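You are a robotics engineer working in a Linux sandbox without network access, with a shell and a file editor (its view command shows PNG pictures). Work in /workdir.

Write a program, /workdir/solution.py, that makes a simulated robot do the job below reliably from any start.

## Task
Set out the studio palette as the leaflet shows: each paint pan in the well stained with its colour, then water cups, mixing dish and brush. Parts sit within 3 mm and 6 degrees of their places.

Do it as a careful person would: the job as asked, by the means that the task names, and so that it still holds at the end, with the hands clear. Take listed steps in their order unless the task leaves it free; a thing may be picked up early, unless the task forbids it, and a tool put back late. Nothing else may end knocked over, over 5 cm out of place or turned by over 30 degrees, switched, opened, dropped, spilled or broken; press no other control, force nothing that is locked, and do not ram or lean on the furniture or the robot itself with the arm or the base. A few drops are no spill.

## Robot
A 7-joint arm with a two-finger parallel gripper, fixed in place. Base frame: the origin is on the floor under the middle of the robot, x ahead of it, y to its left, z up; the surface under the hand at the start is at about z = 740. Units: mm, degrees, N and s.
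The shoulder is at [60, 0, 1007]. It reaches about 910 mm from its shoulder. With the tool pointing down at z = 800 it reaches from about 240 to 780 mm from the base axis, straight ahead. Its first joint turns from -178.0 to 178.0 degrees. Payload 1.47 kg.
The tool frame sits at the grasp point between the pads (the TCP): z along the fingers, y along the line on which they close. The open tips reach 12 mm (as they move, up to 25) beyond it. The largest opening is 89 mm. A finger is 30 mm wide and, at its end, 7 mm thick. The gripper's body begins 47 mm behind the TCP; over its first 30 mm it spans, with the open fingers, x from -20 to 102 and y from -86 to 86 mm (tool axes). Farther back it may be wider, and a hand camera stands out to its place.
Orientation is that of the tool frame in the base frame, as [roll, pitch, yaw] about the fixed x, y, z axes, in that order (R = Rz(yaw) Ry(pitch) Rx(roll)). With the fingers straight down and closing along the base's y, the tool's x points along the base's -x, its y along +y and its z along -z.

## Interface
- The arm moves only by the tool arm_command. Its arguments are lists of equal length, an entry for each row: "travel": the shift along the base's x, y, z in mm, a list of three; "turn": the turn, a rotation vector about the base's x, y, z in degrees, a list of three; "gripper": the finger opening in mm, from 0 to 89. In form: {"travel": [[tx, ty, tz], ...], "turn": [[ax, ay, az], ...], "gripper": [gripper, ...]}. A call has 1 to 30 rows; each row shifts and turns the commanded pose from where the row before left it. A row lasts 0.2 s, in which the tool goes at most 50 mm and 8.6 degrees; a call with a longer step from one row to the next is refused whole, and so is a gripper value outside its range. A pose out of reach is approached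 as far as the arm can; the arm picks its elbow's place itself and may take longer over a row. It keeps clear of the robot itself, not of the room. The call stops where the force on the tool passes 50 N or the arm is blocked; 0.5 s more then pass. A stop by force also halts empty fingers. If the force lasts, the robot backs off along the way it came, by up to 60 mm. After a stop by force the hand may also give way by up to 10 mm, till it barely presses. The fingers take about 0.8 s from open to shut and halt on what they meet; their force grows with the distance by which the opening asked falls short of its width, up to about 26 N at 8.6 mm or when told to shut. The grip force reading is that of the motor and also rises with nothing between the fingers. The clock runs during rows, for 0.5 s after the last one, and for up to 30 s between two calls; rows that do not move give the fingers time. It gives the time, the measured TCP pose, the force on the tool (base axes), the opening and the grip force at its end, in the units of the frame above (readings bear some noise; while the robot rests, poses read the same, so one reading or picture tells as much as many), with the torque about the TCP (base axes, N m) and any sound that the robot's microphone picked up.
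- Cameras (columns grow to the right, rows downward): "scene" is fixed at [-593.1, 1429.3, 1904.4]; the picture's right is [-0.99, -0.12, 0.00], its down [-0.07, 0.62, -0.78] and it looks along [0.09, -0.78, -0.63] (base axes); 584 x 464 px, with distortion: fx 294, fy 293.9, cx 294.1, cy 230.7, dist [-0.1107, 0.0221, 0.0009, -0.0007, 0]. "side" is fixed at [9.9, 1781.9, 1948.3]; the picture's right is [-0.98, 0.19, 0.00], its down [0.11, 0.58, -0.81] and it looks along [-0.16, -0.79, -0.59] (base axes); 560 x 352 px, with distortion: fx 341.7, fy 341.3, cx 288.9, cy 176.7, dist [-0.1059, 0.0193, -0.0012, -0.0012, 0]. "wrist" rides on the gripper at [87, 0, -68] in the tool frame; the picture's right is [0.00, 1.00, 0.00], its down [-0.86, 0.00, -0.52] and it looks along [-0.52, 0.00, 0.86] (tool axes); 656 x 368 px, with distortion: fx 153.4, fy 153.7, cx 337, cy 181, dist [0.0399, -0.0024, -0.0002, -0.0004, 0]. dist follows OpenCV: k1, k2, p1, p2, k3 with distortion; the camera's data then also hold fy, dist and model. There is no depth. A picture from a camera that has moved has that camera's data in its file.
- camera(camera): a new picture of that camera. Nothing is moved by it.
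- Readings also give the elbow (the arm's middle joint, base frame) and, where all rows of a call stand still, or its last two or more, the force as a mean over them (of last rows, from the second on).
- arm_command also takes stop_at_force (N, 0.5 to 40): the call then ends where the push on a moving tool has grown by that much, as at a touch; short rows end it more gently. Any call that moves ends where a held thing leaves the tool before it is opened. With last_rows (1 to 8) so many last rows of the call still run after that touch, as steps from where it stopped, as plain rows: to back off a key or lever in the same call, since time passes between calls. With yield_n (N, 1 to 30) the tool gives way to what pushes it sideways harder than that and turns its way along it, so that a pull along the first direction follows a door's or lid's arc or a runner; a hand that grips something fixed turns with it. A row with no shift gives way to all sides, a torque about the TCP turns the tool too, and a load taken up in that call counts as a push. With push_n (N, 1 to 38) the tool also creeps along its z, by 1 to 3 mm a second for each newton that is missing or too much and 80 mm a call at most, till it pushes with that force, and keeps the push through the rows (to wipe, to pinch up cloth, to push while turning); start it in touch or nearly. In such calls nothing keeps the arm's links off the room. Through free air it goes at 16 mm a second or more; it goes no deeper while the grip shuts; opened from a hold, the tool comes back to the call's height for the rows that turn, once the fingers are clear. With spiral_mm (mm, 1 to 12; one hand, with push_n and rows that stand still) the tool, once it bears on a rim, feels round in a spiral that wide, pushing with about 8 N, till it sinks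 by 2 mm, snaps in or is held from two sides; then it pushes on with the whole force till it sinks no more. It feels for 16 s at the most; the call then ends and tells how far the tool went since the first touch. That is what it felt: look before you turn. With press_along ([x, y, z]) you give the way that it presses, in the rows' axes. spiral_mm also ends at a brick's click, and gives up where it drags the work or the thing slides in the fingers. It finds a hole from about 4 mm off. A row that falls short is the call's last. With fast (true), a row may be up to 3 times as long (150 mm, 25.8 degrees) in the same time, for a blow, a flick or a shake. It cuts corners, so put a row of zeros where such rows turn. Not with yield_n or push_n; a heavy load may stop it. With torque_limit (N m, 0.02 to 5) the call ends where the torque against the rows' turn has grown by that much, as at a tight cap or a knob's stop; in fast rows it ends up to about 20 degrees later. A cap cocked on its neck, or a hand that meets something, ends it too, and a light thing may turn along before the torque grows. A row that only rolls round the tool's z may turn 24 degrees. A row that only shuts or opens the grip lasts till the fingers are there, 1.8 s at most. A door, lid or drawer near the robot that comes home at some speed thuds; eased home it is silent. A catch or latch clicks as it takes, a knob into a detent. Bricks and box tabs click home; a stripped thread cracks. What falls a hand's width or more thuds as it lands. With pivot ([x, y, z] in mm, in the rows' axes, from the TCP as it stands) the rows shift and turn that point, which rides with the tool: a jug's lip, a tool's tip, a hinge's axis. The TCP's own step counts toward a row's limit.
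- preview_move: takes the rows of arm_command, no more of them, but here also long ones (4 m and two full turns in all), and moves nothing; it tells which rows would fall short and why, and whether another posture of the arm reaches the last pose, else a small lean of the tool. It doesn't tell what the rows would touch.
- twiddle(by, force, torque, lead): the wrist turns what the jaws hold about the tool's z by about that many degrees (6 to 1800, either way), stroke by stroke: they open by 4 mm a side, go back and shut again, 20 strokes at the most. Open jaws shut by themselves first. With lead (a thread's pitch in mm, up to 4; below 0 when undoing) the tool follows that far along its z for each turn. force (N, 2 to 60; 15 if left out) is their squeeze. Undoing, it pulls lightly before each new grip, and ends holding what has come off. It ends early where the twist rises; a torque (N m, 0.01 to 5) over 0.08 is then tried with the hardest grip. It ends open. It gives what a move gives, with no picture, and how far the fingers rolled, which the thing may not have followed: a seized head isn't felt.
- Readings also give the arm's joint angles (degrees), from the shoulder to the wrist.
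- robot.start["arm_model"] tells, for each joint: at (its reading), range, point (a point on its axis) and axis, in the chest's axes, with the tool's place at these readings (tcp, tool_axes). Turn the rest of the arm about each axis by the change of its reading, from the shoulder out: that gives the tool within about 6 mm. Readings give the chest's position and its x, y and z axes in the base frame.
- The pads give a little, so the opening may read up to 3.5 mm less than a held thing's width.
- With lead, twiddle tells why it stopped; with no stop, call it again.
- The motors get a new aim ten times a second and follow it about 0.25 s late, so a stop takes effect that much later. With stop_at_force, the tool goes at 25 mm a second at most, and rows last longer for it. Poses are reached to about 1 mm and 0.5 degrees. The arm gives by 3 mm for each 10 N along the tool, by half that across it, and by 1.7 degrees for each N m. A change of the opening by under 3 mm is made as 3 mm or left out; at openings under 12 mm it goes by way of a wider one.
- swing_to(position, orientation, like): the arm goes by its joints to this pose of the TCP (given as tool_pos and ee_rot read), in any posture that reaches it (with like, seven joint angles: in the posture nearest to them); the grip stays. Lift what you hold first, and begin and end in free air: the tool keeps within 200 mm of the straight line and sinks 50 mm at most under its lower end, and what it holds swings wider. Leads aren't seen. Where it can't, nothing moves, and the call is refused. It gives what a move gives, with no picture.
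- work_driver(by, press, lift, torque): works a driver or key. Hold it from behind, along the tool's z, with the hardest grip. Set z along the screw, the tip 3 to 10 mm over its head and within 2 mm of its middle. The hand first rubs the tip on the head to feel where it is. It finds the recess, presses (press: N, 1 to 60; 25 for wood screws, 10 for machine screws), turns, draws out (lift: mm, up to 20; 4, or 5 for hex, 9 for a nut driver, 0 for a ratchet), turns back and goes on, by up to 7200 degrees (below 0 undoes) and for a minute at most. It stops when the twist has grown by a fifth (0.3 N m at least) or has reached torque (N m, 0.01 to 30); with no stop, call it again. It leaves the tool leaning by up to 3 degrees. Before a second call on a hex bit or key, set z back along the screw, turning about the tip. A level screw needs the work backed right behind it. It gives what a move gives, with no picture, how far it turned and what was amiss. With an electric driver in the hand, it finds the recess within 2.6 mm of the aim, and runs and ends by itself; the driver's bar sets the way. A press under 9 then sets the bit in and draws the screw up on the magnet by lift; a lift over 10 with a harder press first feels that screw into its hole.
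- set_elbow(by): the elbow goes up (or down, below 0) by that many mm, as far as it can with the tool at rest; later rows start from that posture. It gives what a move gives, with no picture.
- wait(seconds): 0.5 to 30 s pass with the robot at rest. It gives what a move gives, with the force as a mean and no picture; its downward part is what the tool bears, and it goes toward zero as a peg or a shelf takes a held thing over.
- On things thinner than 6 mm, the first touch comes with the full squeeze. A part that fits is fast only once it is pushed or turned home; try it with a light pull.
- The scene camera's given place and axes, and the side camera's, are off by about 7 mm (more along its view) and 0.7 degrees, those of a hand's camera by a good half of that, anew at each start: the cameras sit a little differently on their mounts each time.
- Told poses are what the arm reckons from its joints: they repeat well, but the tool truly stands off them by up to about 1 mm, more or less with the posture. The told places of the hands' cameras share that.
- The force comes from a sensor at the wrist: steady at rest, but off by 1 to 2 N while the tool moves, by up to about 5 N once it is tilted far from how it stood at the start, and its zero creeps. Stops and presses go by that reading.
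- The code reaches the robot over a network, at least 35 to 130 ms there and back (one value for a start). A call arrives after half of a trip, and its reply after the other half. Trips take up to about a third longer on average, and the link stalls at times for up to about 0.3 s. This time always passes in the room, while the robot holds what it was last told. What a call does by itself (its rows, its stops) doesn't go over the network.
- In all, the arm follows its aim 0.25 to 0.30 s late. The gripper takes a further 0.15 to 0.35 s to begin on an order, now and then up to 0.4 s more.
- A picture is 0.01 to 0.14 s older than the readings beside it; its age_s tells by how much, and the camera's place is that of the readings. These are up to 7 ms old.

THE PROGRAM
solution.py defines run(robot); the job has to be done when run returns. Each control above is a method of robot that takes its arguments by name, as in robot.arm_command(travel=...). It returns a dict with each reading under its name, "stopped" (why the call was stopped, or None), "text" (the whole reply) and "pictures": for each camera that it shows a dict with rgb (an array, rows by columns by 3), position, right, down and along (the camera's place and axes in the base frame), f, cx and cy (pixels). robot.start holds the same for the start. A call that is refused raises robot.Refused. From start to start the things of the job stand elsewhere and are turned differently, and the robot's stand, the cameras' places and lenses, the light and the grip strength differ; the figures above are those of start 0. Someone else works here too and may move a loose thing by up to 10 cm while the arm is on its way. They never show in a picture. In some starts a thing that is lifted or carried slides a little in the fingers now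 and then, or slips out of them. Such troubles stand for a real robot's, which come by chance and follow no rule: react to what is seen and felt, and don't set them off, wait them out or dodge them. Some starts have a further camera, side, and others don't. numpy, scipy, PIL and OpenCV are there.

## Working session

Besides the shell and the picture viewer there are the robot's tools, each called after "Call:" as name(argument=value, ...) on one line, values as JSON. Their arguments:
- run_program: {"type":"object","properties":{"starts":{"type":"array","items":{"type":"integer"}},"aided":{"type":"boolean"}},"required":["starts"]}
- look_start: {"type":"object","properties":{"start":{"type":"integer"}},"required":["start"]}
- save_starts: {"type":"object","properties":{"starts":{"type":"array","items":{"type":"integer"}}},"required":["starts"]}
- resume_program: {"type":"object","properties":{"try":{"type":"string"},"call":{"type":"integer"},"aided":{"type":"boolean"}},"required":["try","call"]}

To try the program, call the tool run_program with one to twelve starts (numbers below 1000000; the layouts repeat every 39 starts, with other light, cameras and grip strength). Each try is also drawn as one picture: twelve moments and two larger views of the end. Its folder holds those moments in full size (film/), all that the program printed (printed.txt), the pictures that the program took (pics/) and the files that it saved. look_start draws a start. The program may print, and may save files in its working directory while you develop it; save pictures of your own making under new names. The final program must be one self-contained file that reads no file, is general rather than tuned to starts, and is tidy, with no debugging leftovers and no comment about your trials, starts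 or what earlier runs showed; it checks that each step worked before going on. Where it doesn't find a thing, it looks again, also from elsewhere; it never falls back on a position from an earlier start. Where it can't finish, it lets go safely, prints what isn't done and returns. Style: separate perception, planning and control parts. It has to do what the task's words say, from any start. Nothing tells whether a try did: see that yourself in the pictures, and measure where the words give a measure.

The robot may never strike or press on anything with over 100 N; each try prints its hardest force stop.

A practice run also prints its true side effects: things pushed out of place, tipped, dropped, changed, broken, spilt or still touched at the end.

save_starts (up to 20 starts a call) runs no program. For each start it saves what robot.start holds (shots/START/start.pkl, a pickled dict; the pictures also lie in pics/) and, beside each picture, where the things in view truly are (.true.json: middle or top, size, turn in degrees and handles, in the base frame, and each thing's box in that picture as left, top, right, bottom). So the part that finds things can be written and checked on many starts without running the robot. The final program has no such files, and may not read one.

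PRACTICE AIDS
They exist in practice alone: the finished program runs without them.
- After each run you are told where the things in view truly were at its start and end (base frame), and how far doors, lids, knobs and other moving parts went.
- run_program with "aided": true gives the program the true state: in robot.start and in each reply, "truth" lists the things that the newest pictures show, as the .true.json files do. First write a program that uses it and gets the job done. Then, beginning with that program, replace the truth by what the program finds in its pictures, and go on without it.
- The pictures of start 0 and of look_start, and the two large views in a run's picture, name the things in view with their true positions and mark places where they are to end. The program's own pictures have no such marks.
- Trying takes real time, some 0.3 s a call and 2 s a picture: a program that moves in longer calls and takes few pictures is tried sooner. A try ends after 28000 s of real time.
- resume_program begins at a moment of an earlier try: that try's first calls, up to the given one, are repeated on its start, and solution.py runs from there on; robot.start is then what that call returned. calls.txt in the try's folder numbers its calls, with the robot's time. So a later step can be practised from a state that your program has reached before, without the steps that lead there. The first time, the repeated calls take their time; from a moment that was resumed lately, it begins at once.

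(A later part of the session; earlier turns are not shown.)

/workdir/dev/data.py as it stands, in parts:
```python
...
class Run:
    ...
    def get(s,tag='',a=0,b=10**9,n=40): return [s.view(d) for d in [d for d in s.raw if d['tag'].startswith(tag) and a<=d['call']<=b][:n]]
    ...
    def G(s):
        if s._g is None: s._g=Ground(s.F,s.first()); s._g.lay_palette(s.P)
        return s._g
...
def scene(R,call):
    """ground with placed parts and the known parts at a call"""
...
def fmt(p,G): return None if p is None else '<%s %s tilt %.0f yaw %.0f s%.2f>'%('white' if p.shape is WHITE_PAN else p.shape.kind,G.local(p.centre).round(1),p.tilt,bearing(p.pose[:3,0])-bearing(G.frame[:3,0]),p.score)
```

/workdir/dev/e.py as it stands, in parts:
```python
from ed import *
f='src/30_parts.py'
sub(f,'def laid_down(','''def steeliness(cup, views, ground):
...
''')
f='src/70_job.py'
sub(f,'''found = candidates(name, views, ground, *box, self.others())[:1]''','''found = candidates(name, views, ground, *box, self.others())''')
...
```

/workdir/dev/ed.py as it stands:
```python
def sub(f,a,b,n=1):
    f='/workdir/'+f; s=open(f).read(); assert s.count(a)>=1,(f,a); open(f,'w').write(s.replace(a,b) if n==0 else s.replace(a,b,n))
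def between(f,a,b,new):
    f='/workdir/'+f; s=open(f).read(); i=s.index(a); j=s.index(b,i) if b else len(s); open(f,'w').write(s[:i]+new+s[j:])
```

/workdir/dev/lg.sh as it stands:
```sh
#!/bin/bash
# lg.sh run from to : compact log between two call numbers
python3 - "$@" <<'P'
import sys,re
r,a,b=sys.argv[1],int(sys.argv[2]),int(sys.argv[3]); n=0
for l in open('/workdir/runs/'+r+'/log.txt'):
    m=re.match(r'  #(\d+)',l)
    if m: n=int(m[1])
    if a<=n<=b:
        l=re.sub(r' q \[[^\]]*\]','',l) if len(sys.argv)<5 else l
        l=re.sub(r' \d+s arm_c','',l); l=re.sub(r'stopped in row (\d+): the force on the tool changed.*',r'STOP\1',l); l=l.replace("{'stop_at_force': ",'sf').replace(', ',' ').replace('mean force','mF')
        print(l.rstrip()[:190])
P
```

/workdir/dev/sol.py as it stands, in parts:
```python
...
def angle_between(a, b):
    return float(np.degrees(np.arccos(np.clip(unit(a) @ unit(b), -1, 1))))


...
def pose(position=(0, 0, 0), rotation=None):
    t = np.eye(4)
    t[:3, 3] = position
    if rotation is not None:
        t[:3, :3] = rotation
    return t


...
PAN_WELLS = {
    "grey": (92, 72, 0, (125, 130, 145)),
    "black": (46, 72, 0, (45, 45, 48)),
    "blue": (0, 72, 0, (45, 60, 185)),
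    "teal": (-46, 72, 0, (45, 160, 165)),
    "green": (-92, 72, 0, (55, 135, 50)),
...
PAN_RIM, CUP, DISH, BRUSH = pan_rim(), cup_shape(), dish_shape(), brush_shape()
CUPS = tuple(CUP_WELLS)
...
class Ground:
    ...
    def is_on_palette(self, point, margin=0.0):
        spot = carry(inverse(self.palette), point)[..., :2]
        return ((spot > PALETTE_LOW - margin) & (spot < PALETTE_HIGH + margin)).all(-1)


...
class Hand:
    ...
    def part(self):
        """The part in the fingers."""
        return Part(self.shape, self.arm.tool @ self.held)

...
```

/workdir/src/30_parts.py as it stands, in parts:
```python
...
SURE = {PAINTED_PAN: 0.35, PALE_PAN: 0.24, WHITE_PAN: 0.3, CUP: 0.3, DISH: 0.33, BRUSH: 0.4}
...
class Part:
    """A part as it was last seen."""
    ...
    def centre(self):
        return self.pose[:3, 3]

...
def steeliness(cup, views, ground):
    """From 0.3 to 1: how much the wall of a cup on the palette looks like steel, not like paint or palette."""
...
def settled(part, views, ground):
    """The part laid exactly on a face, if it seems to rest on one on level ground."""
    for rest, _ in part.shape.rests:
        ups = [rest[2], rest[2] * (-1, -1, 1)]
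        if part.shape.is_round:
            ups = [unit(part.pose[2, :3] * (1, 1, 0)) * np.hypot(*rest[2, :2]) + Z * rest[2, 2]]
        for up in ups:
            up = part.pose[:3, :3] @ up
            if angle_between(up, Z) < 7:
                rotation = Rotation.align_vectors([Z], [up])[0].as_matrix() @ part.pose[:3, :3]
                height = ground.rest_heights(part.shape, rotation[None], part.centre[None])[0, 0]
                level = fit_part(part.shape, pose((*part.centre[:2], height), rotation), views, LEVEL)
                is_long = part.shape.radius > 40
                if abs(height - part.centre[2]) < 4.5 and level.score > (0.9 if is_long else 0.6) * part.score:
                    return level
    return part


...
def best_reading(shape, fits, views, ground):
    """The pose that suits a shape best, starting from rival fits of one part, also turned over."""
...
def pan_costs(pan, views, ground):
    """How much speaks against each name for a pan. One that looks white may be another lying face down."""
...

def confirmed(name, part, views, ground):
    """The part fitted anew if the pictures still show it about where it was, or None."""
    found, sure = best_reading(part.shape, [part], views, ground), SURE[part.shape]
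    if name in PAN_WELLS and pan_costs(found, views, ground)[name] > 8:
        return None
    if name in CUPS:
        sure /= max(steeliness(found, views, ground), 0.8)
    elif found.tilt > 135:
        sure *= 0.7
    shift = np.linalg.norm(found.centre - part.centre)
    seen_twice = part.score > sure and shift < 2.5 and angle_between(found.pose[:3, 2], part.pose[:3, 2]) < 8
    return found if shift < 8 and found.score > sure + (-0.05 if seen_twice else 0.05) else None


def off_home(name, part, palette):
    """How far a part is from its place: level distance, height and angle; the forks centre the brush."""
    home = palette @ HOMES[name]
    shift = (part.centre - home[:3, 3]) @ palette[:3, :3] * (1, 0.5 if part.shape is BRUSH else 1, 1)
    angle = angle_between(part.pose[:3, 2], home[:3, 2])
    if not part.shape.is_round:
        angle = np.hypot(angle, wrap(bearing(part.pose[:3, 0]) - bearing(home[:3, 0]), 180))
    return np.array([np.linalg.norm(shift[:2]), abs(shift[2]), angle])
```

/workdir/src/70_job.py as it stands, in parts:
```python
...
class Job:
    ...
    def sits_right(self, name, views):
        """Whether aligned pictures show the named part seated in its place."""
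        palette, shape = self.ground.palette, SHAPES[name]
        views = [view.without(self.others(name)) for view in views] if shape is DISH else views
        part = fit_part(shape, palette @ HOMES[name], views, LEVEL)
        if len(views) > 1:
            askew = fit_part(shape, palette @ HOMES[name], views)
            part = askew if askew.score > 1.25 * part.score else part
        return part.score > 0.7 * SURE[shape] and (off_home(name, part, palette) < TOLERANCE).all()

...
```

```bash
cd /workdir/dev && python3 - <<'E'
from ed import *
sub('src/30_parts.py','''                is_long = part.shape.radius > 40
                if abs(height - part.centre[2]) < 4.5 and level.score > (0.9 if is_long else 0.6) * part.score:
''','''                share = 0.9 if part.shape.radius > 40 else 0.8 if ground.is_on_palette(part.centre) else 0.6
                if abs(height - part.centre[2]) < 4.5 and level.score > share * part.score:
''')
between('src/30_parts.py','def confirmed(','def off_home','''def confirmed(name, part, views, ground):
    """The part fitted anew if the pictures still show it about where it was, or None.

    A pan that lies face down shows weakly, and so does a cup's bright rim against the white palette.
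    """
    found, sure = best_reading(part.shape, [part], views, ground), SURE[part.shape]
    if name in PAN_WELLS and pan_costs(found, views, ground)[name] > 8:
        return None
    if name in CUPS:
        sure *= 0.63 if found.tilt < 50 and ground.is_on_palette(found.centre) else 1.0
        sure /= max(steeliness(found, views, ground), 0.8)
    elif found.tilt > 135:
        sure *= 0.7
    shift = np.linalg.norm(found.centre - part.centre)
    seen_twice = part.score > sure and shift < 2.5 and angle_between(found.pose[:3, 2], part.pose[:3, 2]) < 8
    return found if shift < 8 and found.score > max(0.22, sure + (-0.05 if seen_twice else 0.05)) else None


''')
sub('src/70_job.py','''        return part.score > 0.7 * SURE[shape] and (off_home''','''        least = SURE[shape] * (0.6 if shape is CUP else 0.7)
        return part.score > least and (off_home''')
E
grep -n "max(0.22" ../src/30_parts.py; cd .. && dev/build.sh log.py trace.py && cd dev && export OMP_NUM_THREADS=1 && cat > t10.py <<'E'
from data import *
R=Run('016_start17'); G,parts,placed=scene(R,598)
g=Part(CUP,G.frame@pose((64.2,23.5,12)))
for a,b in ((599,604),(605,610),(620,628)):
    vs=R.get('',a,b,12); print(fmt(confirmed('first cup',g,vs,G),G))
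E
python3 t10.py; grep -h "confirmed <pan.*tilt 1[4-8][0-9]" ../runs/01*/log.txt | head -5
```

```text
436:    return found if shift < 8 and found.score > max(0.22, sure + (-0.05 if seen_twice else 0.05)) else None
<cup [64.6 23.8 11.9] tilt 6 yaw -0 s0.38>
<cup [64.5 24.2 12.4] tilt 6 yaw -0 s0.38>
<cup [64.3 24.8 12. ] tilt 6 yaw 0 s0.31>
<<<<< confirmed <pan [397.4, -22.1, -16.0] tilt 180 yaw 21 s0.61> best <pan [397.4, -22.1, -16.0] tilt 180 yaw 21 s0.61>
```

Call:
run_program(starts=[27,28,29,30,31,33,34,35])

```text
start 27: the program ran to its end; ended at 881 s after 688 calls; force stops 0; side effects: none; picture: runs/017_start27/film.png
truly, at the start (base frame, mm): green paint pan middle [479.0, 214.0, 759.0], turned -41.0 degrees; teal paint pan middle [426.0, 161.0, 759.0], turned -52.0 degrees; blue paint pan middle [575.0, 176.0, 759.0], turned 143.0 degrees; black paint pan middle [101.0, 438.0, 759.0], turned -51.0 degrees; grey paint pan middle [499.0, 112.0, 759.0], turned -161.0 degrees; brown paint pan middle [52.0, 496.0, 759.0], turned 20.0 degrees; purple paint pan middle [257.0, 681.0, 759.0], turned -56.0 degrees; pink paint pan middle [96.0, 550.0, 759.0], turned 137.0 degrees; red paint pan middle [588.0, 326.0, 759.0], turned 28.0 degrees; orange paint pan middle [294.0, 245.0, 759.0], turned 21.0 degrees; gold paint pan middle [582.0, 257.0, 759.0], turned 142.0 degrees; yellow paint pan middle [151.0, 651.0, 759.0], turned -83.0 degrees; beige paint pan middle [23.0, 646.0, 759.0], turned 132.0 degrees; white paint pan middle [634.0, 366.0, 759.0], turned -46.0 degrees; mixing dish middle [107.0, 733.0, 766.0], turned -127.0 degrees; small water cup middle [547.0, 460.0, 768.0], turned 69.0 degrees
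truly, at the end (base frame, mm): green paint pan middle [315.0, 558.0, 765.0], turned -45.0 degrees; teal paint pan middle [347.0, 525.0, 765.0], turned -45.0 degrees; blue paint pan middle [380.0, 493.0, 765.0], turned -46.0 degrees; black paint pan middle [413.0, 460.0, 765.0], turned -45.0 degrees; grey paint pan middle [445.0, 428.0, 765.0], turned -45.0 degrees; brown paint pan middle [431.0, 372.0, 765.0], turned 45.0 degrees; purple paint pan middle [399.0, 339.0, 765.0], turned 44.0 degrees; pink paint pan middle [343.0, 326.0, 765.0], turned 135.0 degrees; red paint pan middle [311.0, 359.0, 765.0], turned -45.0 degrees; orange paint pan middle [278.0, 391.0, 765.0], turned 135.0 degrees; gold paint pan middle [246.0, 424.0, 765.0], turned 135.0 degrees; yellow paint pan middle [213.0, 456.0, 765.0], turned -45.0 degrees; beige paint pan middle [226.0, 512.0, 765.0], turned 44.0 degrees; white paint pan middle [259.0, 545.0, 765.0], turned 45.0 degrees; mixing dish middle [308.0, 463.0, 772.0], turned 135.0 degrees; small water cup middle [391.0, 414.0, 774.0], turned 145.0 degrees
The palette is set out.
1648s #688 survey missing ['yellow'] #92; survey missing ['yellow'] #149; survey missing [] #233; doubtful ['grey'] #554; short 2.9 first cup #579

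start 28: the program ran to its end; ended at 824 s after 660 calls; force stops 0; side effects: none; picture: runs/017_start28/film.png
truly, at the start (base frame, mm): green paint pan middle [503.0, 244.0, 759.0], turned 16.0 degrees; teal paint pan middle [544.0, 198.0, 759.0], turned 124.0 degrees; blue paint pan middle [598.0, 233.0, 759.0], turned 180.0 degrees; black paint pan middle [261.0, 779.0, 759.0], turned -157.0 degrees; grey paint pan middle [542.0, 113.0, 753.0], turned 135.0 degrees; brown paint pan middle [210.0, 380.0, 759.0], turned -30.0 degrees; purple paint pan middle [143.0, 567.0, 759.0], turned -38.0 degrees; pink paint pan middle [250.0, 352.0, 759.0], turned 147.0 degrees; red paint pan middle [533.0, 335.0, 759.0], turned 47.0 degrees; orange paint pan middle [443.0, 204.0, 759.0], turned -83.0 degrees; gold paint pan middle [567.0, 303.0, 759.0], turned -41.0 degrees; beige paint pan middle [107.0, 621.0, 759.0], turned 163.0 degrees; white paint pan middle [332.0, 271.0, 759.0], turned -82.0 degrees; mixing dish middle [211.0, 682.0, 766.0], turned -137.0 degrees; small water cup middle [561.0, 486.0, 768.0], turned 166.0 degrees; small water cup middle [681.0, 317.0, 768.0], turned -169.0 degrees
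truly, at the end (base frame, mm): green paint pan middle [350.0, 594.0, 765.0], turned -45.0 degrees; teal paint pan middle [383.0, 560.0, 765.0], turned 135.0 degrees; blue paint pan middle [415.0, 528.0, 765.0], turned -45.0 degrees; black paint pan middle [448.0, 495.0, 765.0], turned 135.0 degrees; grey paint pan middle [480.0, 463.0, 765.0], turned -45.0 degrees; brown paint pan middle [466.0, 408.0, 765.0], turned -135.0 degrees; purple paint pan middle [434.0, 375.0, 765.0], turned 45.0 degrees; pink paint pan middle [379.0, 361.0, 765.0], turned 135.0 degrees; red paint pan middle [346.0, 393.0, 765.0], turned 135.0 degrees; orange paint pan middle [313.0, 427.0, 765.0], turned -45.0 degrees; gold paint pan middle [281.0, 459.0, 765.0], turned -45.0 degrees; yellow paint pan middle [249.0, 491.0, 765.0], turned -45.0 degrees; beige paint pan middle [261.0, 547.0, 765.0], turned 45.0 degrees; white paint pan middle [294.0, 580.0, 765.0], turned -135.0 degrees; mixing dish middle [343.0, 499.0, 772.0], turned 135.0 degrees; small water cup middle [426.0, 450.0, 774.0], turned -112.0 degrees
The palette is set out.
1455s #660 put_home:green the arm was stopped on its way #212; put_home:first cup the arm was stopped on its way #515

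start 29: the program ran to its end; ended at 825 s after 686 calls; force stops 0; side effects: none; picture: runs/017_start29/film.png
truly, at the start (base frame, mm): green paint pan middle [600.0, 115.0, 759.0], turned -121.0 degrees; teal paint pan middle [660.0, 83.0, 759.0], turned -73.0 degrees; blue paint pan middle [678.0, 162.0, 759.0], turned 137.0 degrees; black paint pan middle [61.0, 523.0, 753.0], turned -54.0 degrees; grey paint pan middle [624.0, -17.0, 755.0], turned -150.0 degrees; brown paint pan middle [392.0, 592.0, 759.0], turned -170.0 degrees; purple paint pan middle [339.0, 510.0, 759.0], turned 171.0 degrees; pink paint pan middle [218.0, 287.0, 756.0], turned 107.0 degrees; red paint pan middle [541.0, 152.0, 759.0], turned -49.0 degrees; orange paint pan middle [632.0, 211.0, 759.0], turned -64.0 degrees; gold paint pan middle [711.0, 126.0, 759.0], turned -105.0 degrees; yellow paint pan middle [189.0, 489.0, 759.0], turned 154.0 degrees; beige paint pan middle [110.0, 552.0, 754.0], turned -131.0 degrees; white paint pan middle [660.0, 349.0, 759.0], turned -117.0 degrees; mixing dish middle [241.0, 606.0, 766.0], turned -178.0 degrees; small water cup middle [738.0, 229.0, 768.0], turned 51.0 degrees
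truly, at the end (base frame, mm): green paint pan middle [421.0, 452.0, 765.0], turned 135.0 degrees; teal paint pan middle [453.0, 420.0, 765.0], turned -45.0 degrees; blue paint pan middle [486.0, 387.0, 765.0], turned 135.0 degrees; black paint pan middle [518.0, 354.0, 765.0], turned -45.0 degrees; grey paint pan middle [551.0, 322.0, 765.0], turned -45.0 degrees; brown paint pan middle [537.0, 266.0, 765.0], turned -136.0 degrees; purple paint pan middle [505.0, 234.0, 765.0], turned -135.0 degrees; pink paint pan middle [449.0, 220.0, 765.0], turned 135.0 degrees; red paint pan middle [417.0, 253.0, 765.0], turned -45.0 degrees; orange paint pan middle [384.0, 285.0, 765.0], turned -45.0 degrees; gold paint pan middle [352.0, 318.0, 765.0], turned -45.0 degrees; yellow paint pan middle [319.0, 350.0, 765.0], turned 135.0 degrees; beige paint pan middle [333.0, 406.0, 765.0], turned -135.0 degrees; white paint pan middle [365.0, 439.0, 765.0], turned -135.0 degrees; mixing dish middle [414.0, 357.0, 772.0], turned 135.0 degrees; small water cup middle [497.0, 308.0, 774.0], turned 140.0 degrees
The palette is set out.
1509s #686 short 3.3 second cup #556; doubtful ['second cup'] #572; unseated second cup #594

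start 30: the program ran to its end; ended at 773 s after 593 calls; force stops 0; side effects: none; picture: runs/017_start30/film.png
truly, at the start (base frame, mm): green paint pan middle [514.0, 108.0, 759.0], turned -41.0 degrees; teal paint pan middle [461.0, 55.0, 759.0], turned -52.0 degrees; blue paint pan middle [596.0, 16.0, 748.0], turned 135.0 degrees; black paint pan middle [277.0, 619.0, 759.0], turned -107.0 degrees; grey paint pan middle [609.0, 117.0, 759.0], turned 124.0 degrees; brown paint pan middle [121.0, 353.0, 759.0], turned -147.0 degrees; purple paint pan middle [152.0, 416.0, 759.0], turned -10.0 degrees; pink paint pan middle [-4.0, 465.0, 759.0], turned -119.0 degrees; red paint pan middle [697.0, 137.0, 757.0], turned -165.0 degrees; orange paint pan middle [454.0, 173.0, 759.0], turned -50.0 degrees; gold paint pan middle [648.0, 81.0, 755.0], turned -77.0 degrees; yellow paint pan middle [145.0, 520.0, 759.0], turned -127.0 degrees; beige paint pan middle [119.0, 628.0, 755.0], turned 63.0 degrees; white paint pan middle [501.0, -25.0, 759.0], turned 29.0 degrees; mixing dish middle [216.0, 562.0, 766.0], turned -41.0 degrees; small water cup middle [598.0, 292.0, 768.0], turned 139.0 degrees
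truly, at the end (base frame, mm): green paint pan middle [350.0, 452.0, 765.0], turned -45.0 degrees; teal paint pan middle [383.0, 419.0, 765.0], turned -45.0 degrees; blue paint pan middle [415.0, 387.0, 765.0], turned -45.0 degrees; black paint pan middle [448.0, 354.0, 765.0], turned -45.0 degrees; grey paint pan middle [480.0, 322.0, 765.0], turned -45.0 degrees; brown paint pan middle [467.0, 266.0, 765.0], turned -135.0 degrees; purple paint pan middle [434.0, 233.0, 765.0], turned 45.0 degrees; pink paint pan middle [378.0, 219.0, 765.0], turned 135.0 degrees; red paint pan middle [346.0, 253.0, 765.0], turned 135.0 degrees; orange paint pan middle [313.0, 285.0, 765.0], turned 135.0 degrees; gold paint pan middle [281.0, 317.0, 765.0], turned -45.0 degrees; yellow paint pan middle [249.0, 350.0, 765.0], turned 135.0 degrees; beige paint pan middle [262.0, 406.0, 765.0], turned 45.0 degrees; white paint pan middle [294.0, 438.0, 765.0], turned 44.0 degrees; mixing dish middle [343.0, 357.0, 772.0], turned -45.0 degrees; small water cup middle [426.0, 308.0, 774.0], turned -132.0 degrees
The palette is set out.
1343s #593

start 31: the program ran to its end; ended at 758 s after 610 calls; force stops 0; side effects: none; picture: runs/017_start31/film.png
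truly, at the start (base frame, mm): green paint pan middle [537.0, 193.0, 759.0], turned -67.0 degrees; teal paint pan middle [537.0, 58.0, 759.0], turned 77.0 degrees; blue paint pan middle [605.0, 112.0, 756.0], turned -104.0 degrees; black paint pan middle [334.0, 691.0, 755.0], turned 82.0 degrees; grey paint pan middle [675.0, 167.0, 753.0], turned -130.0 degrees; brown paint pan middle [354.0, 614.0, 759.0], turned -58.0 degrees; purple paint pan middle [193.0, 300.0, 753.0], turned -148.0 degrees; pink paint pan middle [15.0, 565.0, 759.0], turned -26.0 degrees; red paint pan middle [492.0, 242.0, 759.0], turned 166.0 degrees; orange paint pan middle [426.0, 113.0, 759.0], turned -110.0 degrees; gold paint pan middle [477.0, 135.0, 759.0], turned 138.0 degrees; yellow paint pan middle [83.0, 666.0, 755.0], turned -4.0 degrees; beige paint pan middle [136.0, 556.0, 759.0], turned -54.0 degrees; white paint pan middle [356.0, 164.0, 759.0], turned 39.0 degrees; mixing dish middle [216.0, 633.0, 766.0], turned -41.0 degrees; small water cup middle [588.0, 421.0, 768.0], turned -94.0 degrees
truly, at the end (base frame, mm): green paint pan middle [350.0, 522.0, 765.0], turned -45.0 degrees; teal paint pan middle [382.0, 490.0, 765.0], turned -45.0 degrees; blue paint pan middle [416.0, 458.0, 765.0], turned -45.0 degrees; black paint pan middle [448.0, 425.0, 765.0], turned 136.0 degrees; grey paint pan middle [481.0, 392.0, 765.0], turned -45.0 degrees; brown paint pan middle [467.0, 336.0, 765.0], turned 45.0 degrees; purple paint pan middle [434.0, 304.0, 765.0], turned -135.0 degrees; pink paint pan middle [378.0, 290.0, 765.0], turned -45.0 degrees; red paint pan middle [346.0, 323.0, 765.0], turned 135.0 degrees; orange paint pan middle [313.0, 356.0, 765.0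], turned -45.0 degrees; gold paint pan middle [281.0, 389.0, 765.0], turned 135.0 degrees; yellow paint pan middle [249.0, 421.0, 765.0], turned -45.0 degrees; beige paint pan middle [261.0, 477.0, 765.0], turned -135.0 degrees; white paint pan middle [295.0, 509.0, 765.0], turned 45.0 degrees; mixing dish middle [343.0, 428.0, 772.0], turned -45.0 degrees; small water cup middle [426.0, 378.0, 774.0], turned -94.0 degrees
The palette is set out.
1265s #610

start 33: the program ran to its end; ended at 750 s after 582 calls; force stops 0; side effects: none; picture: runs/017_start33/film.png
truly, at the start (base frame, mm): green paint pan middle [514.0, 108.0, 759.0], turned -41.0 degrees; teal paint pan middle [530.0, 39.0, 759.0], turned 132.0 degrees; blue paint pan middle [593.0, 53.0, 759.0], turned -116.0 degrees; black paint pan middle [57.0, 473.0, 759.0], turned 32.0 degrees; grey paint pan middle [665.0, 92.0, 754.0], turned 55.0 degrees; brown paint pan middle [154.0, 314.0, 759.0], turned 90.0 degrees; purple paint pan middle [158.0, 444.0, 759.0], turned -54.0 degrees; pink paint pan middle [269.0, 644.0, 759.0], turned 108.0 degrees; red paint pan middle [374.0, 73.0, 759.0], turned -42.0 degrees; orange paint pan middle [685.0, 270.0, 755.0], turned 15.0 degrees; gold paint pan middle [567.0, 161.0, 759.0], turned -41.0 degrees; yellow paint pan middle [35.0, 558.0, 748.0], turned -50.0 degrees; beige paint pan middle [114.0, 641.0, 748.0], turned -44.0 degrees; white paint pan middle [568.0, 241.0, 759.0], turned 117.0 degrees; mixing dish middle [190.0, 561.0, 766.0], turned 47.0 degrees; small water cup middle [694.0, 167.0, 768.0], turned -137.0 degrees
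truly, at the end (base frame, mm): green paint pan middle [350.0, 451.0, 765.0], turned -45.0 degrees; teal paint pan middle [382.0, 419.0, 765.0], turned 135.0 degrees; blue paint pan middle [415.0, 387.0, 765.0], turned -45.0 degrees; black paint pan middle [447.0, 355.0, 765.0], turned 135.0 degrees; grey paint pan middle [480.0, 322.0, 765.0], turned 134.0 degrees; brown paint pan middle [466.0, 266.0, 765.0], turned -136.0 degrees; purple paint pan middle [434.0, 233.0, 765.0], turned 44.0 degrees; pink paint pan middle [379.0, 220.0, 765.0], turned 134.0 degrees; red paint pan middle [346.0, 253.0, 765.0], turned -45.0 degrees; orange paint pan middle [313.0, 285.0, 765.0], turned 135.0 degrees; gold paint pan middle [281.0, 318.0, 765.0], turned -45.0 degrees; yellow paint pan middle [249.0, 350.0, 765.0], turned 134.0 degrees; beige paint pan middle [262.0, 406.0, 765.0], turned -135.0 degrees; white paint pan middle [295.0, 438.0, 765.0], turned -135.0 degrees; mixing dish middle [343.0, 357.0, 772.0], turned -45.0 degrees; small water cup middle [426.0, 308.0, 774.0], turned -33.0 degrees
The palette is set out.
1311s #582

start 34: the program ran to its end; ended at 817 s after 642 calls; force stops 0; side effects: none; picture: runs/017_start34/film.png
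truly, at the start (base frame, mm): green paint pan middle [655.0, 163.0, 759.0], turned 100.0 degrees; teal paint pan middle [513.0, 95.0, 759.0], turned 16.0 degrees; blue paint pan middle [566.0, 17.0, 759.0], turned -169.0 degrees; black paint pan middle [253.0, 532.0, 759.0], turned -22.0 degrees; grey paint pan middle [611.0, 95.0, 759.0], turned 73.0 degrees; brown paint pan middle [168.0, 403.0, 759.0], turned 82.0 degrees; purple paint pan middle [118.0, 312.0, 755.0], turned -31.0 degrees; pink paint pan middle [139.0, 455.0, 759.0], turned 102.0 degrees; red paint pan middle [600.0, 337.0, 759.0], turned -114.0 degrees; orange paint pan middle [258.0, 213.0, 759.0], turned 50.0 degrees; gold paint pan middle [702.0, 112.0, 748.0], turned 142.0 degrees; yellow paint pan middle [77.0, 592.0, 753.0], turned 143.0 degrees; beige paint pan middle [91.0, 508.0, 759.0], turned -139.0 degrees; white paint pan middle [280.0, 149.0, 755.0], turned 125.0 degrees; mixing dish middle [191.0, 583.0, 766.0], turned 45.0 degrees; small water cup middle [576.0, 235.0, 768.0], turned 108.0 degrees
truly, at the end (base frame, mm): green paint pan middle [350.0, 452.0, 765.0], turned -45.0 degrees; teal paint pan middle [383.0, 420.0, 765.0], turned -45.0 degrees; blue paint pan middle [415.0, 387.0, 765.0], turned -45.0 degrees; black paint pan middle [448.0, 354.0, 765.0], turned -45.0 degrees; grey paint pan middle [481.0, 322.0, 765.0], turned 135.0 degrees; brown paint pan middle [467.0, 267.0, 765.0], turned -135.0 degrees; purple paint pan middle [435.0, 234.0, 765.0], turned 45.0 degrees; pink paint pan middle [379.0, 220.0, 765.0], turned 135.0 degrees; red paint pan middle [346.0, 253.0, 765.0], turned -45.0 degrees; orange paint pan middle [313.0, 285.0, 765.0], turned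 135.0 degrees; gold paint pan middle [281.0, 317.0, 765.0], turned 135.0 degrees; yellow paint pan middle [248.0, 351.0, 765.0], turned -45.0 degrees; beige paint pan middle [262.0, 407.0, 765.0], turned -135.0 degrees; white paint pan middle [295.0, 439.0, 765.0], turned -135.0 degrees; mixing dish middle [343.0, 357.0, 772.0], turned -45.0 degrees; small water cup middle [427.0, 308.0, 774.0], turned -162.0 degrees
The palette is set out.
1456s #642 take:yellow the fingers met something #352; pick:yellow the part has moved #364; unseated brush #622

start 35: the program ran to its end; ended at 1016 s after 810 calls; force stops 0; side effects: none; picture: runs/017_start35/film.png
truly, at the start (base frame, mm): green paint pan middle [464.0, -338.0, 759.0], turned 132.0 degrees; teal paint pan middle [336.0, -248.0, 759.0], turned -94.0 degrees; blue paint pan middle [399.0, -235.0, 759.0], turned -79.0 degrees; black paint pan middle [291.0, 239.0, 759.0], turned -21.0 degrees; grey paint pan middle [339.0, -325.0, 759.0], turned -48.0 degrees; brown paint pan middle [322.0, 349.0, 759.0], turned -91.0 degrees; purple paint pan middle [349.0, 248.0, 759.0], turned -115.0 degrees; pink paint pan middle [310.0, 412.0, 755.0], turned 9.0 degrees; red paint pan middle [557.0, -346.0, 757.0], turned -25.0 degrees; orange paint pan middle [315.0, -175.0, 759.0], turned -87.0 degrees; gold paint pan middle [498.0, -262.0, 759.0], turned 22.0 degrees; yellow paint pan middle [465.0, 417.0, 753.0], turned 73.0 degrees; beige paint pan middle [399.0, 335.0, 759.0], turned 166.0 degrees; white paint pan middle [274.0, -46.0, 759.0], turned 109.0 degrees; mixing dish middle [500.0, 295.0, 766.0], turned -86.0 degrees; small water cup middle [594.0, -266.0, 768.0],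 turned -87.0 degrees
truly, at the end (base frame, mm): green paint pan middle [518.0, 123.0, 765.0], turned 90.0 degrees; teal paint pan middle [517.0, 76.0, 765.0], turned -90.0 degrees; blue paint pan middle [517.0, 30.0, 765.0], turned 90.0 degrees; black paint pan middle [517.0, -15.0, 765.0], turned 90.0 degrees; grey paint pan middle [518.0, -62.0, 765.0], turned 90.0 degrees; brown paint pan middle [468.0, -92.0, 765.0], turned -180.0 degrees; purple paint pan middle [422.0, -92.0, 765.0], turned 0.0 degrees; pink paint pan middle [373.0, -62.0, 765.0], turned -90.0 degrees; red paint pan middle [374.0, -16.0, 765.0], turned 90.0 degrees; orange paint pan middle [373.0, 30.0, 765.0], turned 90.0 degrees; gold paint pan middle [374.0, 76.0, 765.0], turned 90.0 degrees; yellow paint pan middle [374.0, 122.0, 765.0], turned -90.0 degrees; beige paint pan middle [422.0, 152.0, 765.0], turned 180.0 degrees; white paint pan middle [468.0, 152.0, 765.0], turned 0.0 degrees; mixing dish middle [445.0, 60.0, 772.0], turned -90.0 degrees; small water cup middle [422.0, -33.0, 774.0], turned -6.0 degrees
The palette is set out.
1785s #810 put_home:red the arm was stopped on its way #427; unseated first cup #531; put_home:second cup the arm was stopped on its way #552; doubtful ['first cup'] #717
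```

```bash
cd /workdir; ls runs/017_start27 runs/017_start27/film; for r in 017_start29:550:612 017_start35:522:552 017_start35:700:740 017_start34:612:642; do IFS=: read a b c <<<$r; echo == $a; dev/lg.sh $a $b $c | grep -v "off \|palette_nearby\|lay_palette\|sits_right True [a-z]* \[<pan\| shot \|^  #.* w 8[89]\.\|clear_the" | cut -c1-150; done
```

```text
runs/017_start27:
cal.pkl
calls.txt
film
film.png
log.txt
pics
printed.txt
shots.pkl
solution.py

runs/017_start27/film:
00_0s.png
01_23s.png
02_60s.png
03_85s.png
04_135s.png
05_171s.png
06_277s.png
07_371s.png
08_461s.png
09_574s.png
10_791s.png
11_881s.png
== 017_start29
  #550 3  [561.2 84.9 803.3] [-179.4 -60.0 139.8] F [-0.3 -0.7 0.1] w 38.0 28.1
<<<< take None [-1.2 -0.0 26.6]
<<< pick <plan 10.7 w38+9 tz[0.5 -0.0 -0.87] home>
>>> put_home [second cup <plan 10.7 w38+9 tz[0.5 -0.0 -0.87] home>] #550 1157s
  #552 20  [473.3 284.4 811.9] [179.9 30.0 44.9] F [-0.6 -0.5 0.2] w 38.0 28.4
<<<< look V held [0.1 0.  0. ] p0.1 | firm 0.42 slid 0.45 [-0.   0.   0.3] p0.7
  #554 1  [471.7 284.0 811.3] [179.9 30.0 44.4] F [-0.4 0.0 0.5] w 38.0 27.8
  #555 11 sf4} [472.5 283.5 799.5] [179.9 30.0 44.4] F [0.1 -0.7 1.0] w 38.0 28.6 STOP11
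  #556 6 sf9} [472.5 283.5 799.5] [179.9 30.1 44.5] F [-0.1 -1.1 1.5] w 38.0 28.1 STOP6
<<<< lower 3.31
  #557 1  [471.8 283.8 799.3] [179.9 30.1 44.5] F [-0.6 -0.4 0.8] w 46.8 0.0 mF: [-0.23 -0.61 0.75]
  #558 3  [471.6 283.8 811.1] [179.9 30.1 44.5] F [-0.6 -0.1 0.4] w 46.8 0.1
  #559 1  [471.5 283.7 833.2] [179.9 30.0 44.5] F [-0.6 -0.3 0.6] w 46.8 0.0
<<< put_home None
<<<< sits_right True second cup [<cup [65.3 -25.1 10.0] tilt 0 yaw 0 s0.26>] [1.7 0.  0. ]
<<< is_home True
<< bring_home True
< set_out None
> doubtful [] #560 1183s
<< sits_right True first cup [<cup [64.5 23.8 10.0] tilt 0 yaw -0 s0.35> <cup [64.2 23.9 10.4] tilt 1 yaw 0 s0.34>] [0.2 0.4 1.1]
<< sits_right False second cup [<cup [65.3 -24.0 10.0] tilt 0 yaw 0 s0.32> <cup [63.9 -23.6 11.1] tilt 6 yaw 0 s0.42>] [0.5 1.1 5.9]
< doubtful [second cup] (None '')
> set_out [second cup] #572 1201s
>> bring_home [second cup] #572 1201s
>>> seek [second cup <cup [64.0 -24.0 10.0] tilt 0 yaw 0 s0.00>] #572 1201s
>>>> look_closely [second cup <cup [64.0 -24.0 10.0] tilt 0 yaw 0 s0.00>] #572 1201s
<<<<< confirmed <cup [63.8 -24.1 11.3] tilt 6 yaw -0 s0.41> best <cup [63.8 -24.1 11.3] tilt 6 yaw -0 s0.41>
<<<< look_closely [<cup [63.8 -24.1 11.3] tilt 6 yaw -0 s0.41> [V V]]
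<<< seek [<cup [63.8 -24.1 11.3] tilt 6 yaw -0 s0.41> [V V]]
<<<< sits_right False second cup [<cup [65.8 -24.2 10.0] tilt 0 yaw 0 s0.31> <cup [64.0 -24.3 11.3] tilt 6 yaw -0 s0.41>] [0.3 1.3 6. ]
<<< is_home False
>>> pick [second cup <cup [63.8 -24.1 11.3] tilt 6 yaw 19 s0.41> [V V]] #578 1208s
  #580 8  [469.2 270.7 834.9] [-174.7 3.1 33.6] F [-0.4 -0.2 0.5] w 46.8 0.1
>>>> take [<cup [63.8 -24.3 11.3] tilt 6 yaw 18 s0.40> [0.0 0.0 26.6] 38.00] #581 1212s
  #582 1  [468.1 270.7 829.0] [-174.8 3.1 33.4] F [-0.6 -0.1 0.4] w 46.8 0.0
  #583 8 sf4} [465.5 271.9 801.2] [-174.8 3.1 33.4] F [-0.1 -0.2 0.6] w 46.8 0.1
  #584 1  [465.6 271.8 801.2] [-174.8 3.1 33.5] F [-0.2 -0.3 0.5] w 37.2 27.9 mF: [-0.2 -0.28 0.45]
  #585 3  [465.4 271.7 820.8] [-174.8 3.1 33.5] F [-0.4 0.0 0.2] w 37.2 28.0
<<<< take None [-0.1 0.0 26.4]
<<< pick <plan 0.6 w38+9 tz[0.0 0.0 -1.0] home>
>>> put_home [second cup <plan 0.6 w38+9 tz[0.0 0.0 -1.0] home>] #585 1219s
  #587 8  [463.8 272.9 814.8] [-180.0 0.1 74.6] F [-0.2 -0.1 0.1] w 37.2 28.4
<<<< look V held [-0.3 -0.  -0. ] p0.1 | firm 0.36 slid 0.40 [-0.3 -0.   0.2] p1.2
  #589 1  [464.1 273.5 814.4] [-180.0 0.1 74.6] F [-0.3 -0.1 0.2] w 37.2 27.9
  #590 11 sf4} [462.9 273.0 802.1] [-180.0 0.1 74.6] F [-0.7 -0.2 0.8] w 37.2 27.5 STOP11
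<<<< lower 2.07
  #591 1  [463.4 274.0 801.8] [-180.0 0.1 74.6] F [-0.3 -0.1 0.5] w 47.2 0.1 mF: [-0.68 -0.38 0.71]
  #592 3  [463.7 273.3 814.3] [-180.0 0.1 74.6] F [-0.4 0.0 0.3] w 47.2 0.0
  #593 1  [463.6 273.1 835.4] [-180.0 0.1 74.6] F [-0.2 0.0 0.3] w 47.2 0.1
<<< put_home None
<<<< sits_right False second cup [<cup [64.1 -26.9 10.0] tilt 0 yaw 0 s0.43>] [2.9 0.  0. ]
<<< is_home False
<< bring_home False
>> bring_home [second cup] #594 1239s
>>> seek [second cup <cup [64.3 -24.8 12.1] tilt 0 yaw 60 s0.00>] #594 1239s
>>>> look_closely [second cup <cup [64.3 -24.8 12.1] tilt 0 yaw 60 s0.00>] #594 1239s
<<<<< confirmed <cup [63.9 -24.7 11.5] tilt 4 yaw 60 s0.42> best <cup [63.9 -24.7 11.5] tilt 4 yaw 60 s0.42>
<<<< look_closely [<cup [63.9 -24.7 11.5] tilt 4 yaw 60 s0.42> [V V]]
<<< seek [<cup [63.9 -24.7 11.5] tilt 4 yaw 60 s0.42> [V V]]
<<<< sits_right False second cup [<cup [63.8 -26.4 10.0] tilt 0 yaw 0 s0.35> <cup [63.7 -24.8 11.2] tilt 4 yaw 0 s0.42>] [0.9 1.2 3.9]
<<< is_home False
>>> pick [second cup <cup [63.9 -24.7 11.5] tilt 4 yaw -97 s0.42> [V V]] #600 1254s
  #602 9  [459.5 270.7 836.1] [-179.9 -3.9 37.9] F [-0.4 -0.2 0.2] w 47.6 0.2
>>>> take [<cup [63.6 -24.7 11.5] tilt 4 yaw -97 s0.41> [0.0 0.0 26.6] 38.00] #603 1259s
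  #604 1  [459.5 270.6 829.2] [-179.9 -3.8 37.8] F [-0.3 0.0 0.3] w 47.6 0.1
  #605 8 sf4} [460.3 271.5 801.9] [-179.9 -3.8 37.7] F [-0.1 0.0 0.4] w 47.6 0.0
  #606 1  [460.3 271.5 801.9] [-179.9 -3.8 38.2] F [-0.3 -0.2 0.4] w 38.0 27.9 mF: [-0.17 -0.14 0.36]
  #607 3  [460.7 272.1 821.8] [-179.9 -3.8 38.3] F [-0.2 -0.2 -0.4] w 38.0 27.8
<<<< take None [0.8 0.0 26.8]
<<< pick <plan 0.5 w38+9 tz[0.0 0.0 -1.0] home>
>>> put_home [second cup <plan 0.5 w38+9 tz[0.0 0.0 -1.0] home>] #607 1272s
  #609 7  [463.0 272.0 815.7] [180.0 0.0 74.8] F [-0.3 -0.2 -0.2] w 38.0 28.2
<<<< look V held [-0.2 -0.  -0. ] p0.1 | firm 0.37 slid 0.39 [-0.2  0.   0. ] p0.5
  #611 1  [462.8 272.1 815.7] [180.0 0.0 74.8] F [-0.2 -0.2 0.0] w 38.0 27.9
  #612 11 sf4} [463.1 272.8 800.7] [179.9 0.0 74.8] F [-0.6 -0.5 1.4] w 38.0 28.0
<<<< lower 0.21
== 017_start35
  #523 6  [469.8 -33.1 808.4] [-180.0 0.0 0.1] F [-0.2 0.4 -0.3] w 37.8 27.9
<<<< look V held [-0.1 -0.  -0. ] p-0.0 | firm 0.32 slid 0.34 [ 0.  -0.  -0.3] p-0.3
  #525 1  [469.9 -33.6 808.0] [-180.0 0.0 0.0] F [0.0 0.7 -0.5] w 37.8 27.9
  #526 11 sf4} [469.2 -33.3 795.6] [-180.0 0.0 0.0] F [-1.0 0.5 0.0] w 37.8 27.8 STOP11
  #527 5 sf9} [468.8 -33.7 794.1] [-180.0 0.1 0.0] F [-5.7 0.0 5.7] w 37.1 27.7
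<<<< lower 1.35
  #528 1  [468.7 -33.6 794.2] [-180.0 0.0 0.0] F [-0.3 0.3 -0.4] w 47.4 0.1 mF: [-0.45 0.33 -0.25]
  #529 3  [469.7 -33.7 804.4] [-180.0 0.0 0.0] F [-0.1 0.6 -0.4] w 47.4 0.0
  #530 1  [469.1 -33.3 826.0] [-180.0 0.0 0.0] F [-0.5 1.0 -0.7] w 47.4 0.1
<<< put_home None
<<<< sits_right False first cup [<cup [63.3 21.2 10.0] tilt 0 yaw 0 s0.33>] [3.3 0.  0. ]
<<< is_home False
<< bring_home False
>> bring_home [first cup] #531 1189s
>>> seek [first cup <cup [63.7 23.7 11.3] tilt 0 yaw 120 s0.00>] #531 1189s
>>>> look_closely [first cup <cup [63.7 23.7 11.3] tilt 0 yaw 120 s0.00>] #531 1189s
<<<<< confirmed <cup [63.8 23.5 12.4] tilt 4 yaw 120 s0.37> best <cup [63.8 23.5 12.4] tilt 4 yaw 120 s0.37>
<<<< look_closely [<cup [63.8 23.5 12.4] tilt 4 yaw 120 s0.37> [V V]]
<<< seek [<cup [63.8 23.5 12.4] tilt 4 yaw 120 s0.37> [V V]]
<<<< sits_right True first cup [<cup [64.3 21.9 10.0] tilt 0 yaw 0 s0.27> <cup [63.7 23.9 12.2] tilt 4 yaw 0 s0.37>] [0.6 2.2 3.6]
<<< is_home True
<< bring_home True
< set_out None
> set_out [second cup] #537 1197s
>> bring_home [second cup] #537 1197s
>>> seek [second cup <cup [295.2 149.3 4.0] tilt 0 yaw 90 s0.47>] #537 1197s
>>>> look_closely [second cup <cup [295.2 149.3 4.0] tilt 0 yaw 90 s0.47>] #537 1197s
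<<<<< confirmed <cup [295.8 149.3 4.0] tilt 0 yaw 90 s0.47> best <cup [295.8 149.3 4.0] tilt 0 yaw 90 s0.47>
<<<< look_closely [<cup [295.8 149.3 4.0] tilt 0 yaw 90 s0.47> [V V]]
<<< seek [<cup [295.8 149.3 4.0] tilt 0 yaw 90 s0.47> [V V]]
<<< is_home False
>>> pick [second cup <cup [295.8 149.3 4.0] tilt 0 yaw 90 s0.47> [V V]] #543 1205s
  #545 9  [593.1 -266.0 829.1] [-179.9 0.1 -29.8] F [-0.7 0.7 -0.4] w 46.7 0.0
>>>> take [<cup [295.6 149.2 4.0] tilt 0 yaw 90 s0.49> [0.0 0.0 26.6] 38.00] #546 1210s
  #547 1  [593.2 -265.3 822.9] [-179.9 0.1 -29.7] F [-0.6 0.4 -0.6] w 46.7 0.0
  #548 8 sf4} [594.1 -265.5 794.6] [-179.9 0.1 -29.7] F [-0.2 0.7 -0.2] w 46.7 0.2
  #549 1  [594.2 -265.6 794.8] [-179.9 0.1 -29.7] F [-0.3 0.8 0.1] w 37.8 27.7 mF: [-0.27 0.6 -0.07]
  #550 3  [594.0 -265.3 815.2] [-179.9 0.1 -29.7] F [-0.4 0.6 -0.7] w 37.8 28.0
<<<< take None [0.1 0.0 26.8]
<<< pick <plan 0.5 w38+9 tz[0.0 0.0 -1.0] home>
>>> put_home [second cup <plan 0.5 w38+9 tz[0.0 0.0 -1.0] home>] #550 1217s
  #552 10  [455.1 -79.7 845.5] [179.8 0.0 18.5] F [-0.3 0.1 -0.6] w 25.6 0.1 stopped in row 8: the held thing left the tool; the commanded pose is now
!!! put_home TROUBLE the arm was stopped on its way
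!! bring_home TROUBLE the arm was stopped on its way
>> free_the_hand [second cup] #552 1220s
== 017_start35
  #700 1  [421.9 -33.1 815.6] [179.7 0.0 29.8] F [-0.3 0.3 -0.6] w 38.1 27.8
  #701 11 sf4} [421.8 -33.0 800.4] [179.7 0.0 29.8] F [-0.3 0.7 0.0] w 38.1 27.5 STOP11
<<<< lower 0.09
  #702 1  [421.8 -33.0 800.4] [179.7 0.0 29.8] F [-0.6 0.7 -0.1] w 46.7 0.1 mF: [-0.48 0.71 -0.09]
  #703 3  [421.6 -32.8 812.6] [179.6 -0.1 29.8] F [-0.3 1.0 -0.1] w 46.7 0.2
  #704 1  [422.1 -32.7 835.0] [179.6 -0.1 29.8] F [-0.3 0.4 0.0] w 46.7 0.1
<<< put_home None
<<<< sits_right True second cup [<cup [63.4 -23.2 10.0] tilt 0 yaw -0 s0.42>] [0.7 0.  0. ]
<<< is_home True
<< bring_home True
< set_out None
> doubtful [] #705 1605s
<< sits_right False first cup [<cup [64.5 22.9 10.0] tilt 0 yaw -0 s0.21> <cup [63.2 24.3 12.1] tilt 6 yaw 0 s0.34>] [0.6 2.1 5.6]
<< sits_right True second cup [<cup [63.1 -23.6 10.0] tilt 0 yaw 0 s0.37> <cup [63.0 -23.3 10.1] tilt 1 yaw 0 s0.38>] [1.  0.1 1.1]
< doubtful [first cup] (None '')
> set_out [first cup] #717 1630s
>> bring_home [first cup] #717 1630s
>>> seek [first cup <cup [63.8 24.0 10.0] tilt 0 yaw 0 s0.00>] #717 1630s
>>>> look_closely [first cup <cup [63.8 24.0 10.0] tilt 0 yaw 0 s0.00>] #717 1630s
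<<<<< confirmed <cup [64.2 23.6 12.0] tilt 4 yaw -0 s0.40> best <cup [64.2 23.6 12.0] tilt 4 yaw -0 s0.40>
<<<< look_closely [<cup [64.2 23.6 12.0] tilt 4 yaw -0 s0.40> [V V]]
<<< seek [<cup [64.2 23.6 12.0] tilt 4 yaw -0 s0.40> [V V]]
<<<< sits_right False first cup [<cup [63.8 21.6 10.0] tilt 0 yaw 0 s0.33> <cup [63.7 23.1 11.4] tilt 4 yaw -0 s0.41>] [0.9 1.4 3.7]
<<< is_home False
>>> pick [first cup <cup [64.2 23.6 12.0] tilt 4 yaw 253 s0.40> [V V]] #723 1640s
  #725 9  [464.1 -32.0 836.4] [178.7 -4.3 -1.6] F [-0.6 0.5 0.2] w 47.4 0.1
>>>> take [<cup [63.9 23.6 12.0] tilt 4 yaw 253 s0.34> [0.0 0.0 26.6] 38.00] #726 1644s
  #727 1  [464.4 -32.2 830.7] [178.7 -4.4 -1.7] F [-0.7 0.5 0.1] w 47.4 0.1
  #728 8 sf4} [465.6 -33.1 802.3] [178.7 -4.3 -1.7] F [-0.1 0.5 0.3] w 47.4 0.0
  #729 1  [465.6 -33.0 802.3] [178.7 -4.3 -1.7] F [-0.1 0.5 0.2] w 37.1 27.9 mF: [-0.24 0.48 0.23]
  #730 3  [466.4 -32.8 822.5] [178.7 -4.3 -1.7] F [-0.4 0.6 0.0] w 37.1 28.3
<<<< take None [1.0 0.0 26.6]
<<< pick <plan 0.7 w38+9 tz[0.0 0.0 -1.0] home>
>>> put_home [first cup <plan 0.7 w38+9 tz[0.0 0.0 -1.0] home>] #730 1654s
  #732 7  [468.2 -34.7 815.8] [-179.7 0.1 30.1] F [-0.6 0.4 -0.5] w 37.1 28.1
<<<< look V held [0. 0. 0.] p0.0 | firm 0.50 slid 0.51 [-0.2  0.   0.3] p0.3
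  #734 1  [468.2 -34.7 815.9] [-179.7 0.1 30.0] F [-0.4 0.3 -0.4] w 37.1 27.7
  #735 11 sf4} [468.3 -34.4 801.3] [-179.7 0.1 30.0] F [-0.3 0.3 0.4] w 37.1 28.1 STOP11
<<<< lower 0.86
  #736 1  [468.2 -34.3 801.3] [-179.7 0.1 30.0] F [-0.5 0.4 0.3] w 47.4 0.0 mF: [-0.35 0.38 0.28]
  #737 3  [468.5 -34.2 813.4] [-179.7 0.1 30.0] F [-0.9 0.4 0.0] w 47.4 0.1
  #738 1  [468.3 -34.1 835.0] [-179.8 0.0 30.0] F [-0.4 0.2 -0.1] w 47.4 0.1
<<< put_home None
<<<< sits_right True first cup [<cup [64.1 23.8 10.0] tilt 0 yaw -0 s0.34>] [0.4 0.  0. ]
<<< is_home True
<< bring_home True
< set_out None
> set_out [mixing dish] #739 1671s
>> bring_home [mixing dish] #739 1671s
>>> seek [mixing dish <dish [-265.0 54.4 2.0] tilt 0 yaw 184 s0.52>] #739 1671s
>>>> look_closely [mixing dish <dish [-265.0 54.4 2.0] tilt 0 yaw 184 s0.52>] #739 1671s
== 017_start34
  #612 1  [466.4 435.5 785.2] [-179.9 -0.9 134.6] F [0.2 0.9 0.5] w 10.8 27.9 mF: [0.02 0.83 0.45]
  #613 3  [466.2 435.0 805.8] [-179.9 -0.9 134.5] F [-0.2 0.6 0.4] w 10.8 28.0
<<<< take None [0.7 0.0 20.8]
<<< pick <plan 1.4 w11+9 tz[1.0 -0.0 -0.0] home>
>>> put_home [brush <plan 1.4 w11+9 tz[1.0 -0.0 -0.0] home>] #613 1398s
  #615 8  [279.9 249.6 809.7] [164.9 -0.3 135.0] F [0.1 0.2 0.1] w 10.8 28.2
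<<<< look V held [-0.2  0.   0. ] p-0.2 | firm 0.60 slid 0.71 [-1.1  0.2  1. ] p-1.2
  #617 1  [281.5 250.3 809.5] [164.9 -0.3 135.0] F [-0.4 0.6 0.1] w 10.8 27.5
  #618 11 sf4} [281.5 249.9 796.0] [164.9 -0.3 135.0] F [-0.5 0.3 0.9] w 10.8 27.9 STOP11
<<<< lower 1.34
  #619 1  [281.5 249.9 796.1] [164.9 -0.3 135.0] F [-0.4 0.7 0.5] w 19.5 0.0 mF: [-0.32 0.63 0.42]
  #620 3  [281.4 249.9 807.7] [164.9 -0.3 135.1] F [-0.3 0.5 0.2] w 19.5 0.1
  #621 1  [281.3 249.9 830.5] [164.8 -0.3 135.1] F [-0.3 0.7 0.0] w 19.5 0.0
<<< put_home None
<<<< sits_right False brush [<brush [2.2 -113.3 10.9] tilt 90 yaw -0 s0.73>] [2.3 0.  0.1]
<<< is_home False
<< bring_home False
>> bring_home [brush] #622 1419s
>>> seek [brush <brush [1.7 -114.2 12.3] tilt 90 yaw 90 s0.00>] #622 1419s
>>>> look_closely [brush <brush [1.7 -114.2 12.3] tilt 90 yaw 90 s0.00>] #622 1419s
<<<<< confirmed <brush [1.8 -114.5 10.6] tilt 90 yaw 90 s0.70> best <brush [1.8 -114.5 10.6] tilt 90 yaw 90 s0.70>
<<<< look_closely [<brush [1.8 -114.5 10.6] tilt 90 yaw 90 s0.70> [V V]]
<<< seek [<brush [1.8 -114.5 10.6] tilt 90 yaw 90 s0.70> [V V]]
<<<< sits_right True brush [<brush [1.3 -114.5 10.9] tilt 90 yaw -0 s0.74> <brush [1.4 -114.6 10.9] tilt 90 yaw -99 s0.75>] [1.4 0.  0.6]
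<<< is_home True
<< bring_home True
< set_out None
> doubtful [] #628 1429s
<< sits_right True first cup [<cup [64.3 24.2 10.0] tilt 0 yaw 0 s0.41> <cup [64.1 24.4 10.0] tilt 1 yaw 0 s0.41>] [0.4 0.  1.1]
<< sits_right True second cup [<cup [63.4 -23.4 10.0] tilt 0 yaw 0 s0.47> <cup [63.2 -23.3 9.8] tilt 2 yaw 0 s0.48>] [1.1 0.2 1.6]
<< sits_right True mixing dish [<dish [-29.9 0.2 8.0] tilt 0 yaw 0 s0.62> <dish [-29.8 0.1 7.5] tilt 0 yaw -0 s0.63>] [0.2 0.5 0.3]
<< sits_right True brush [<brush [1.4 -115.7 10.9] tilt 90 yaw -0 s0.69> <brush [1.1 -115.7 10.8] tilt 90 yaw 86 s0.70>] [1.2 0.1 0.4]
< doubtful [] (None '')
EVENTS staged white #226; staged purple #293; take:yellow the fingers met something #352; pick:yellow the part has moved #364; staged gold #409; unsea
```

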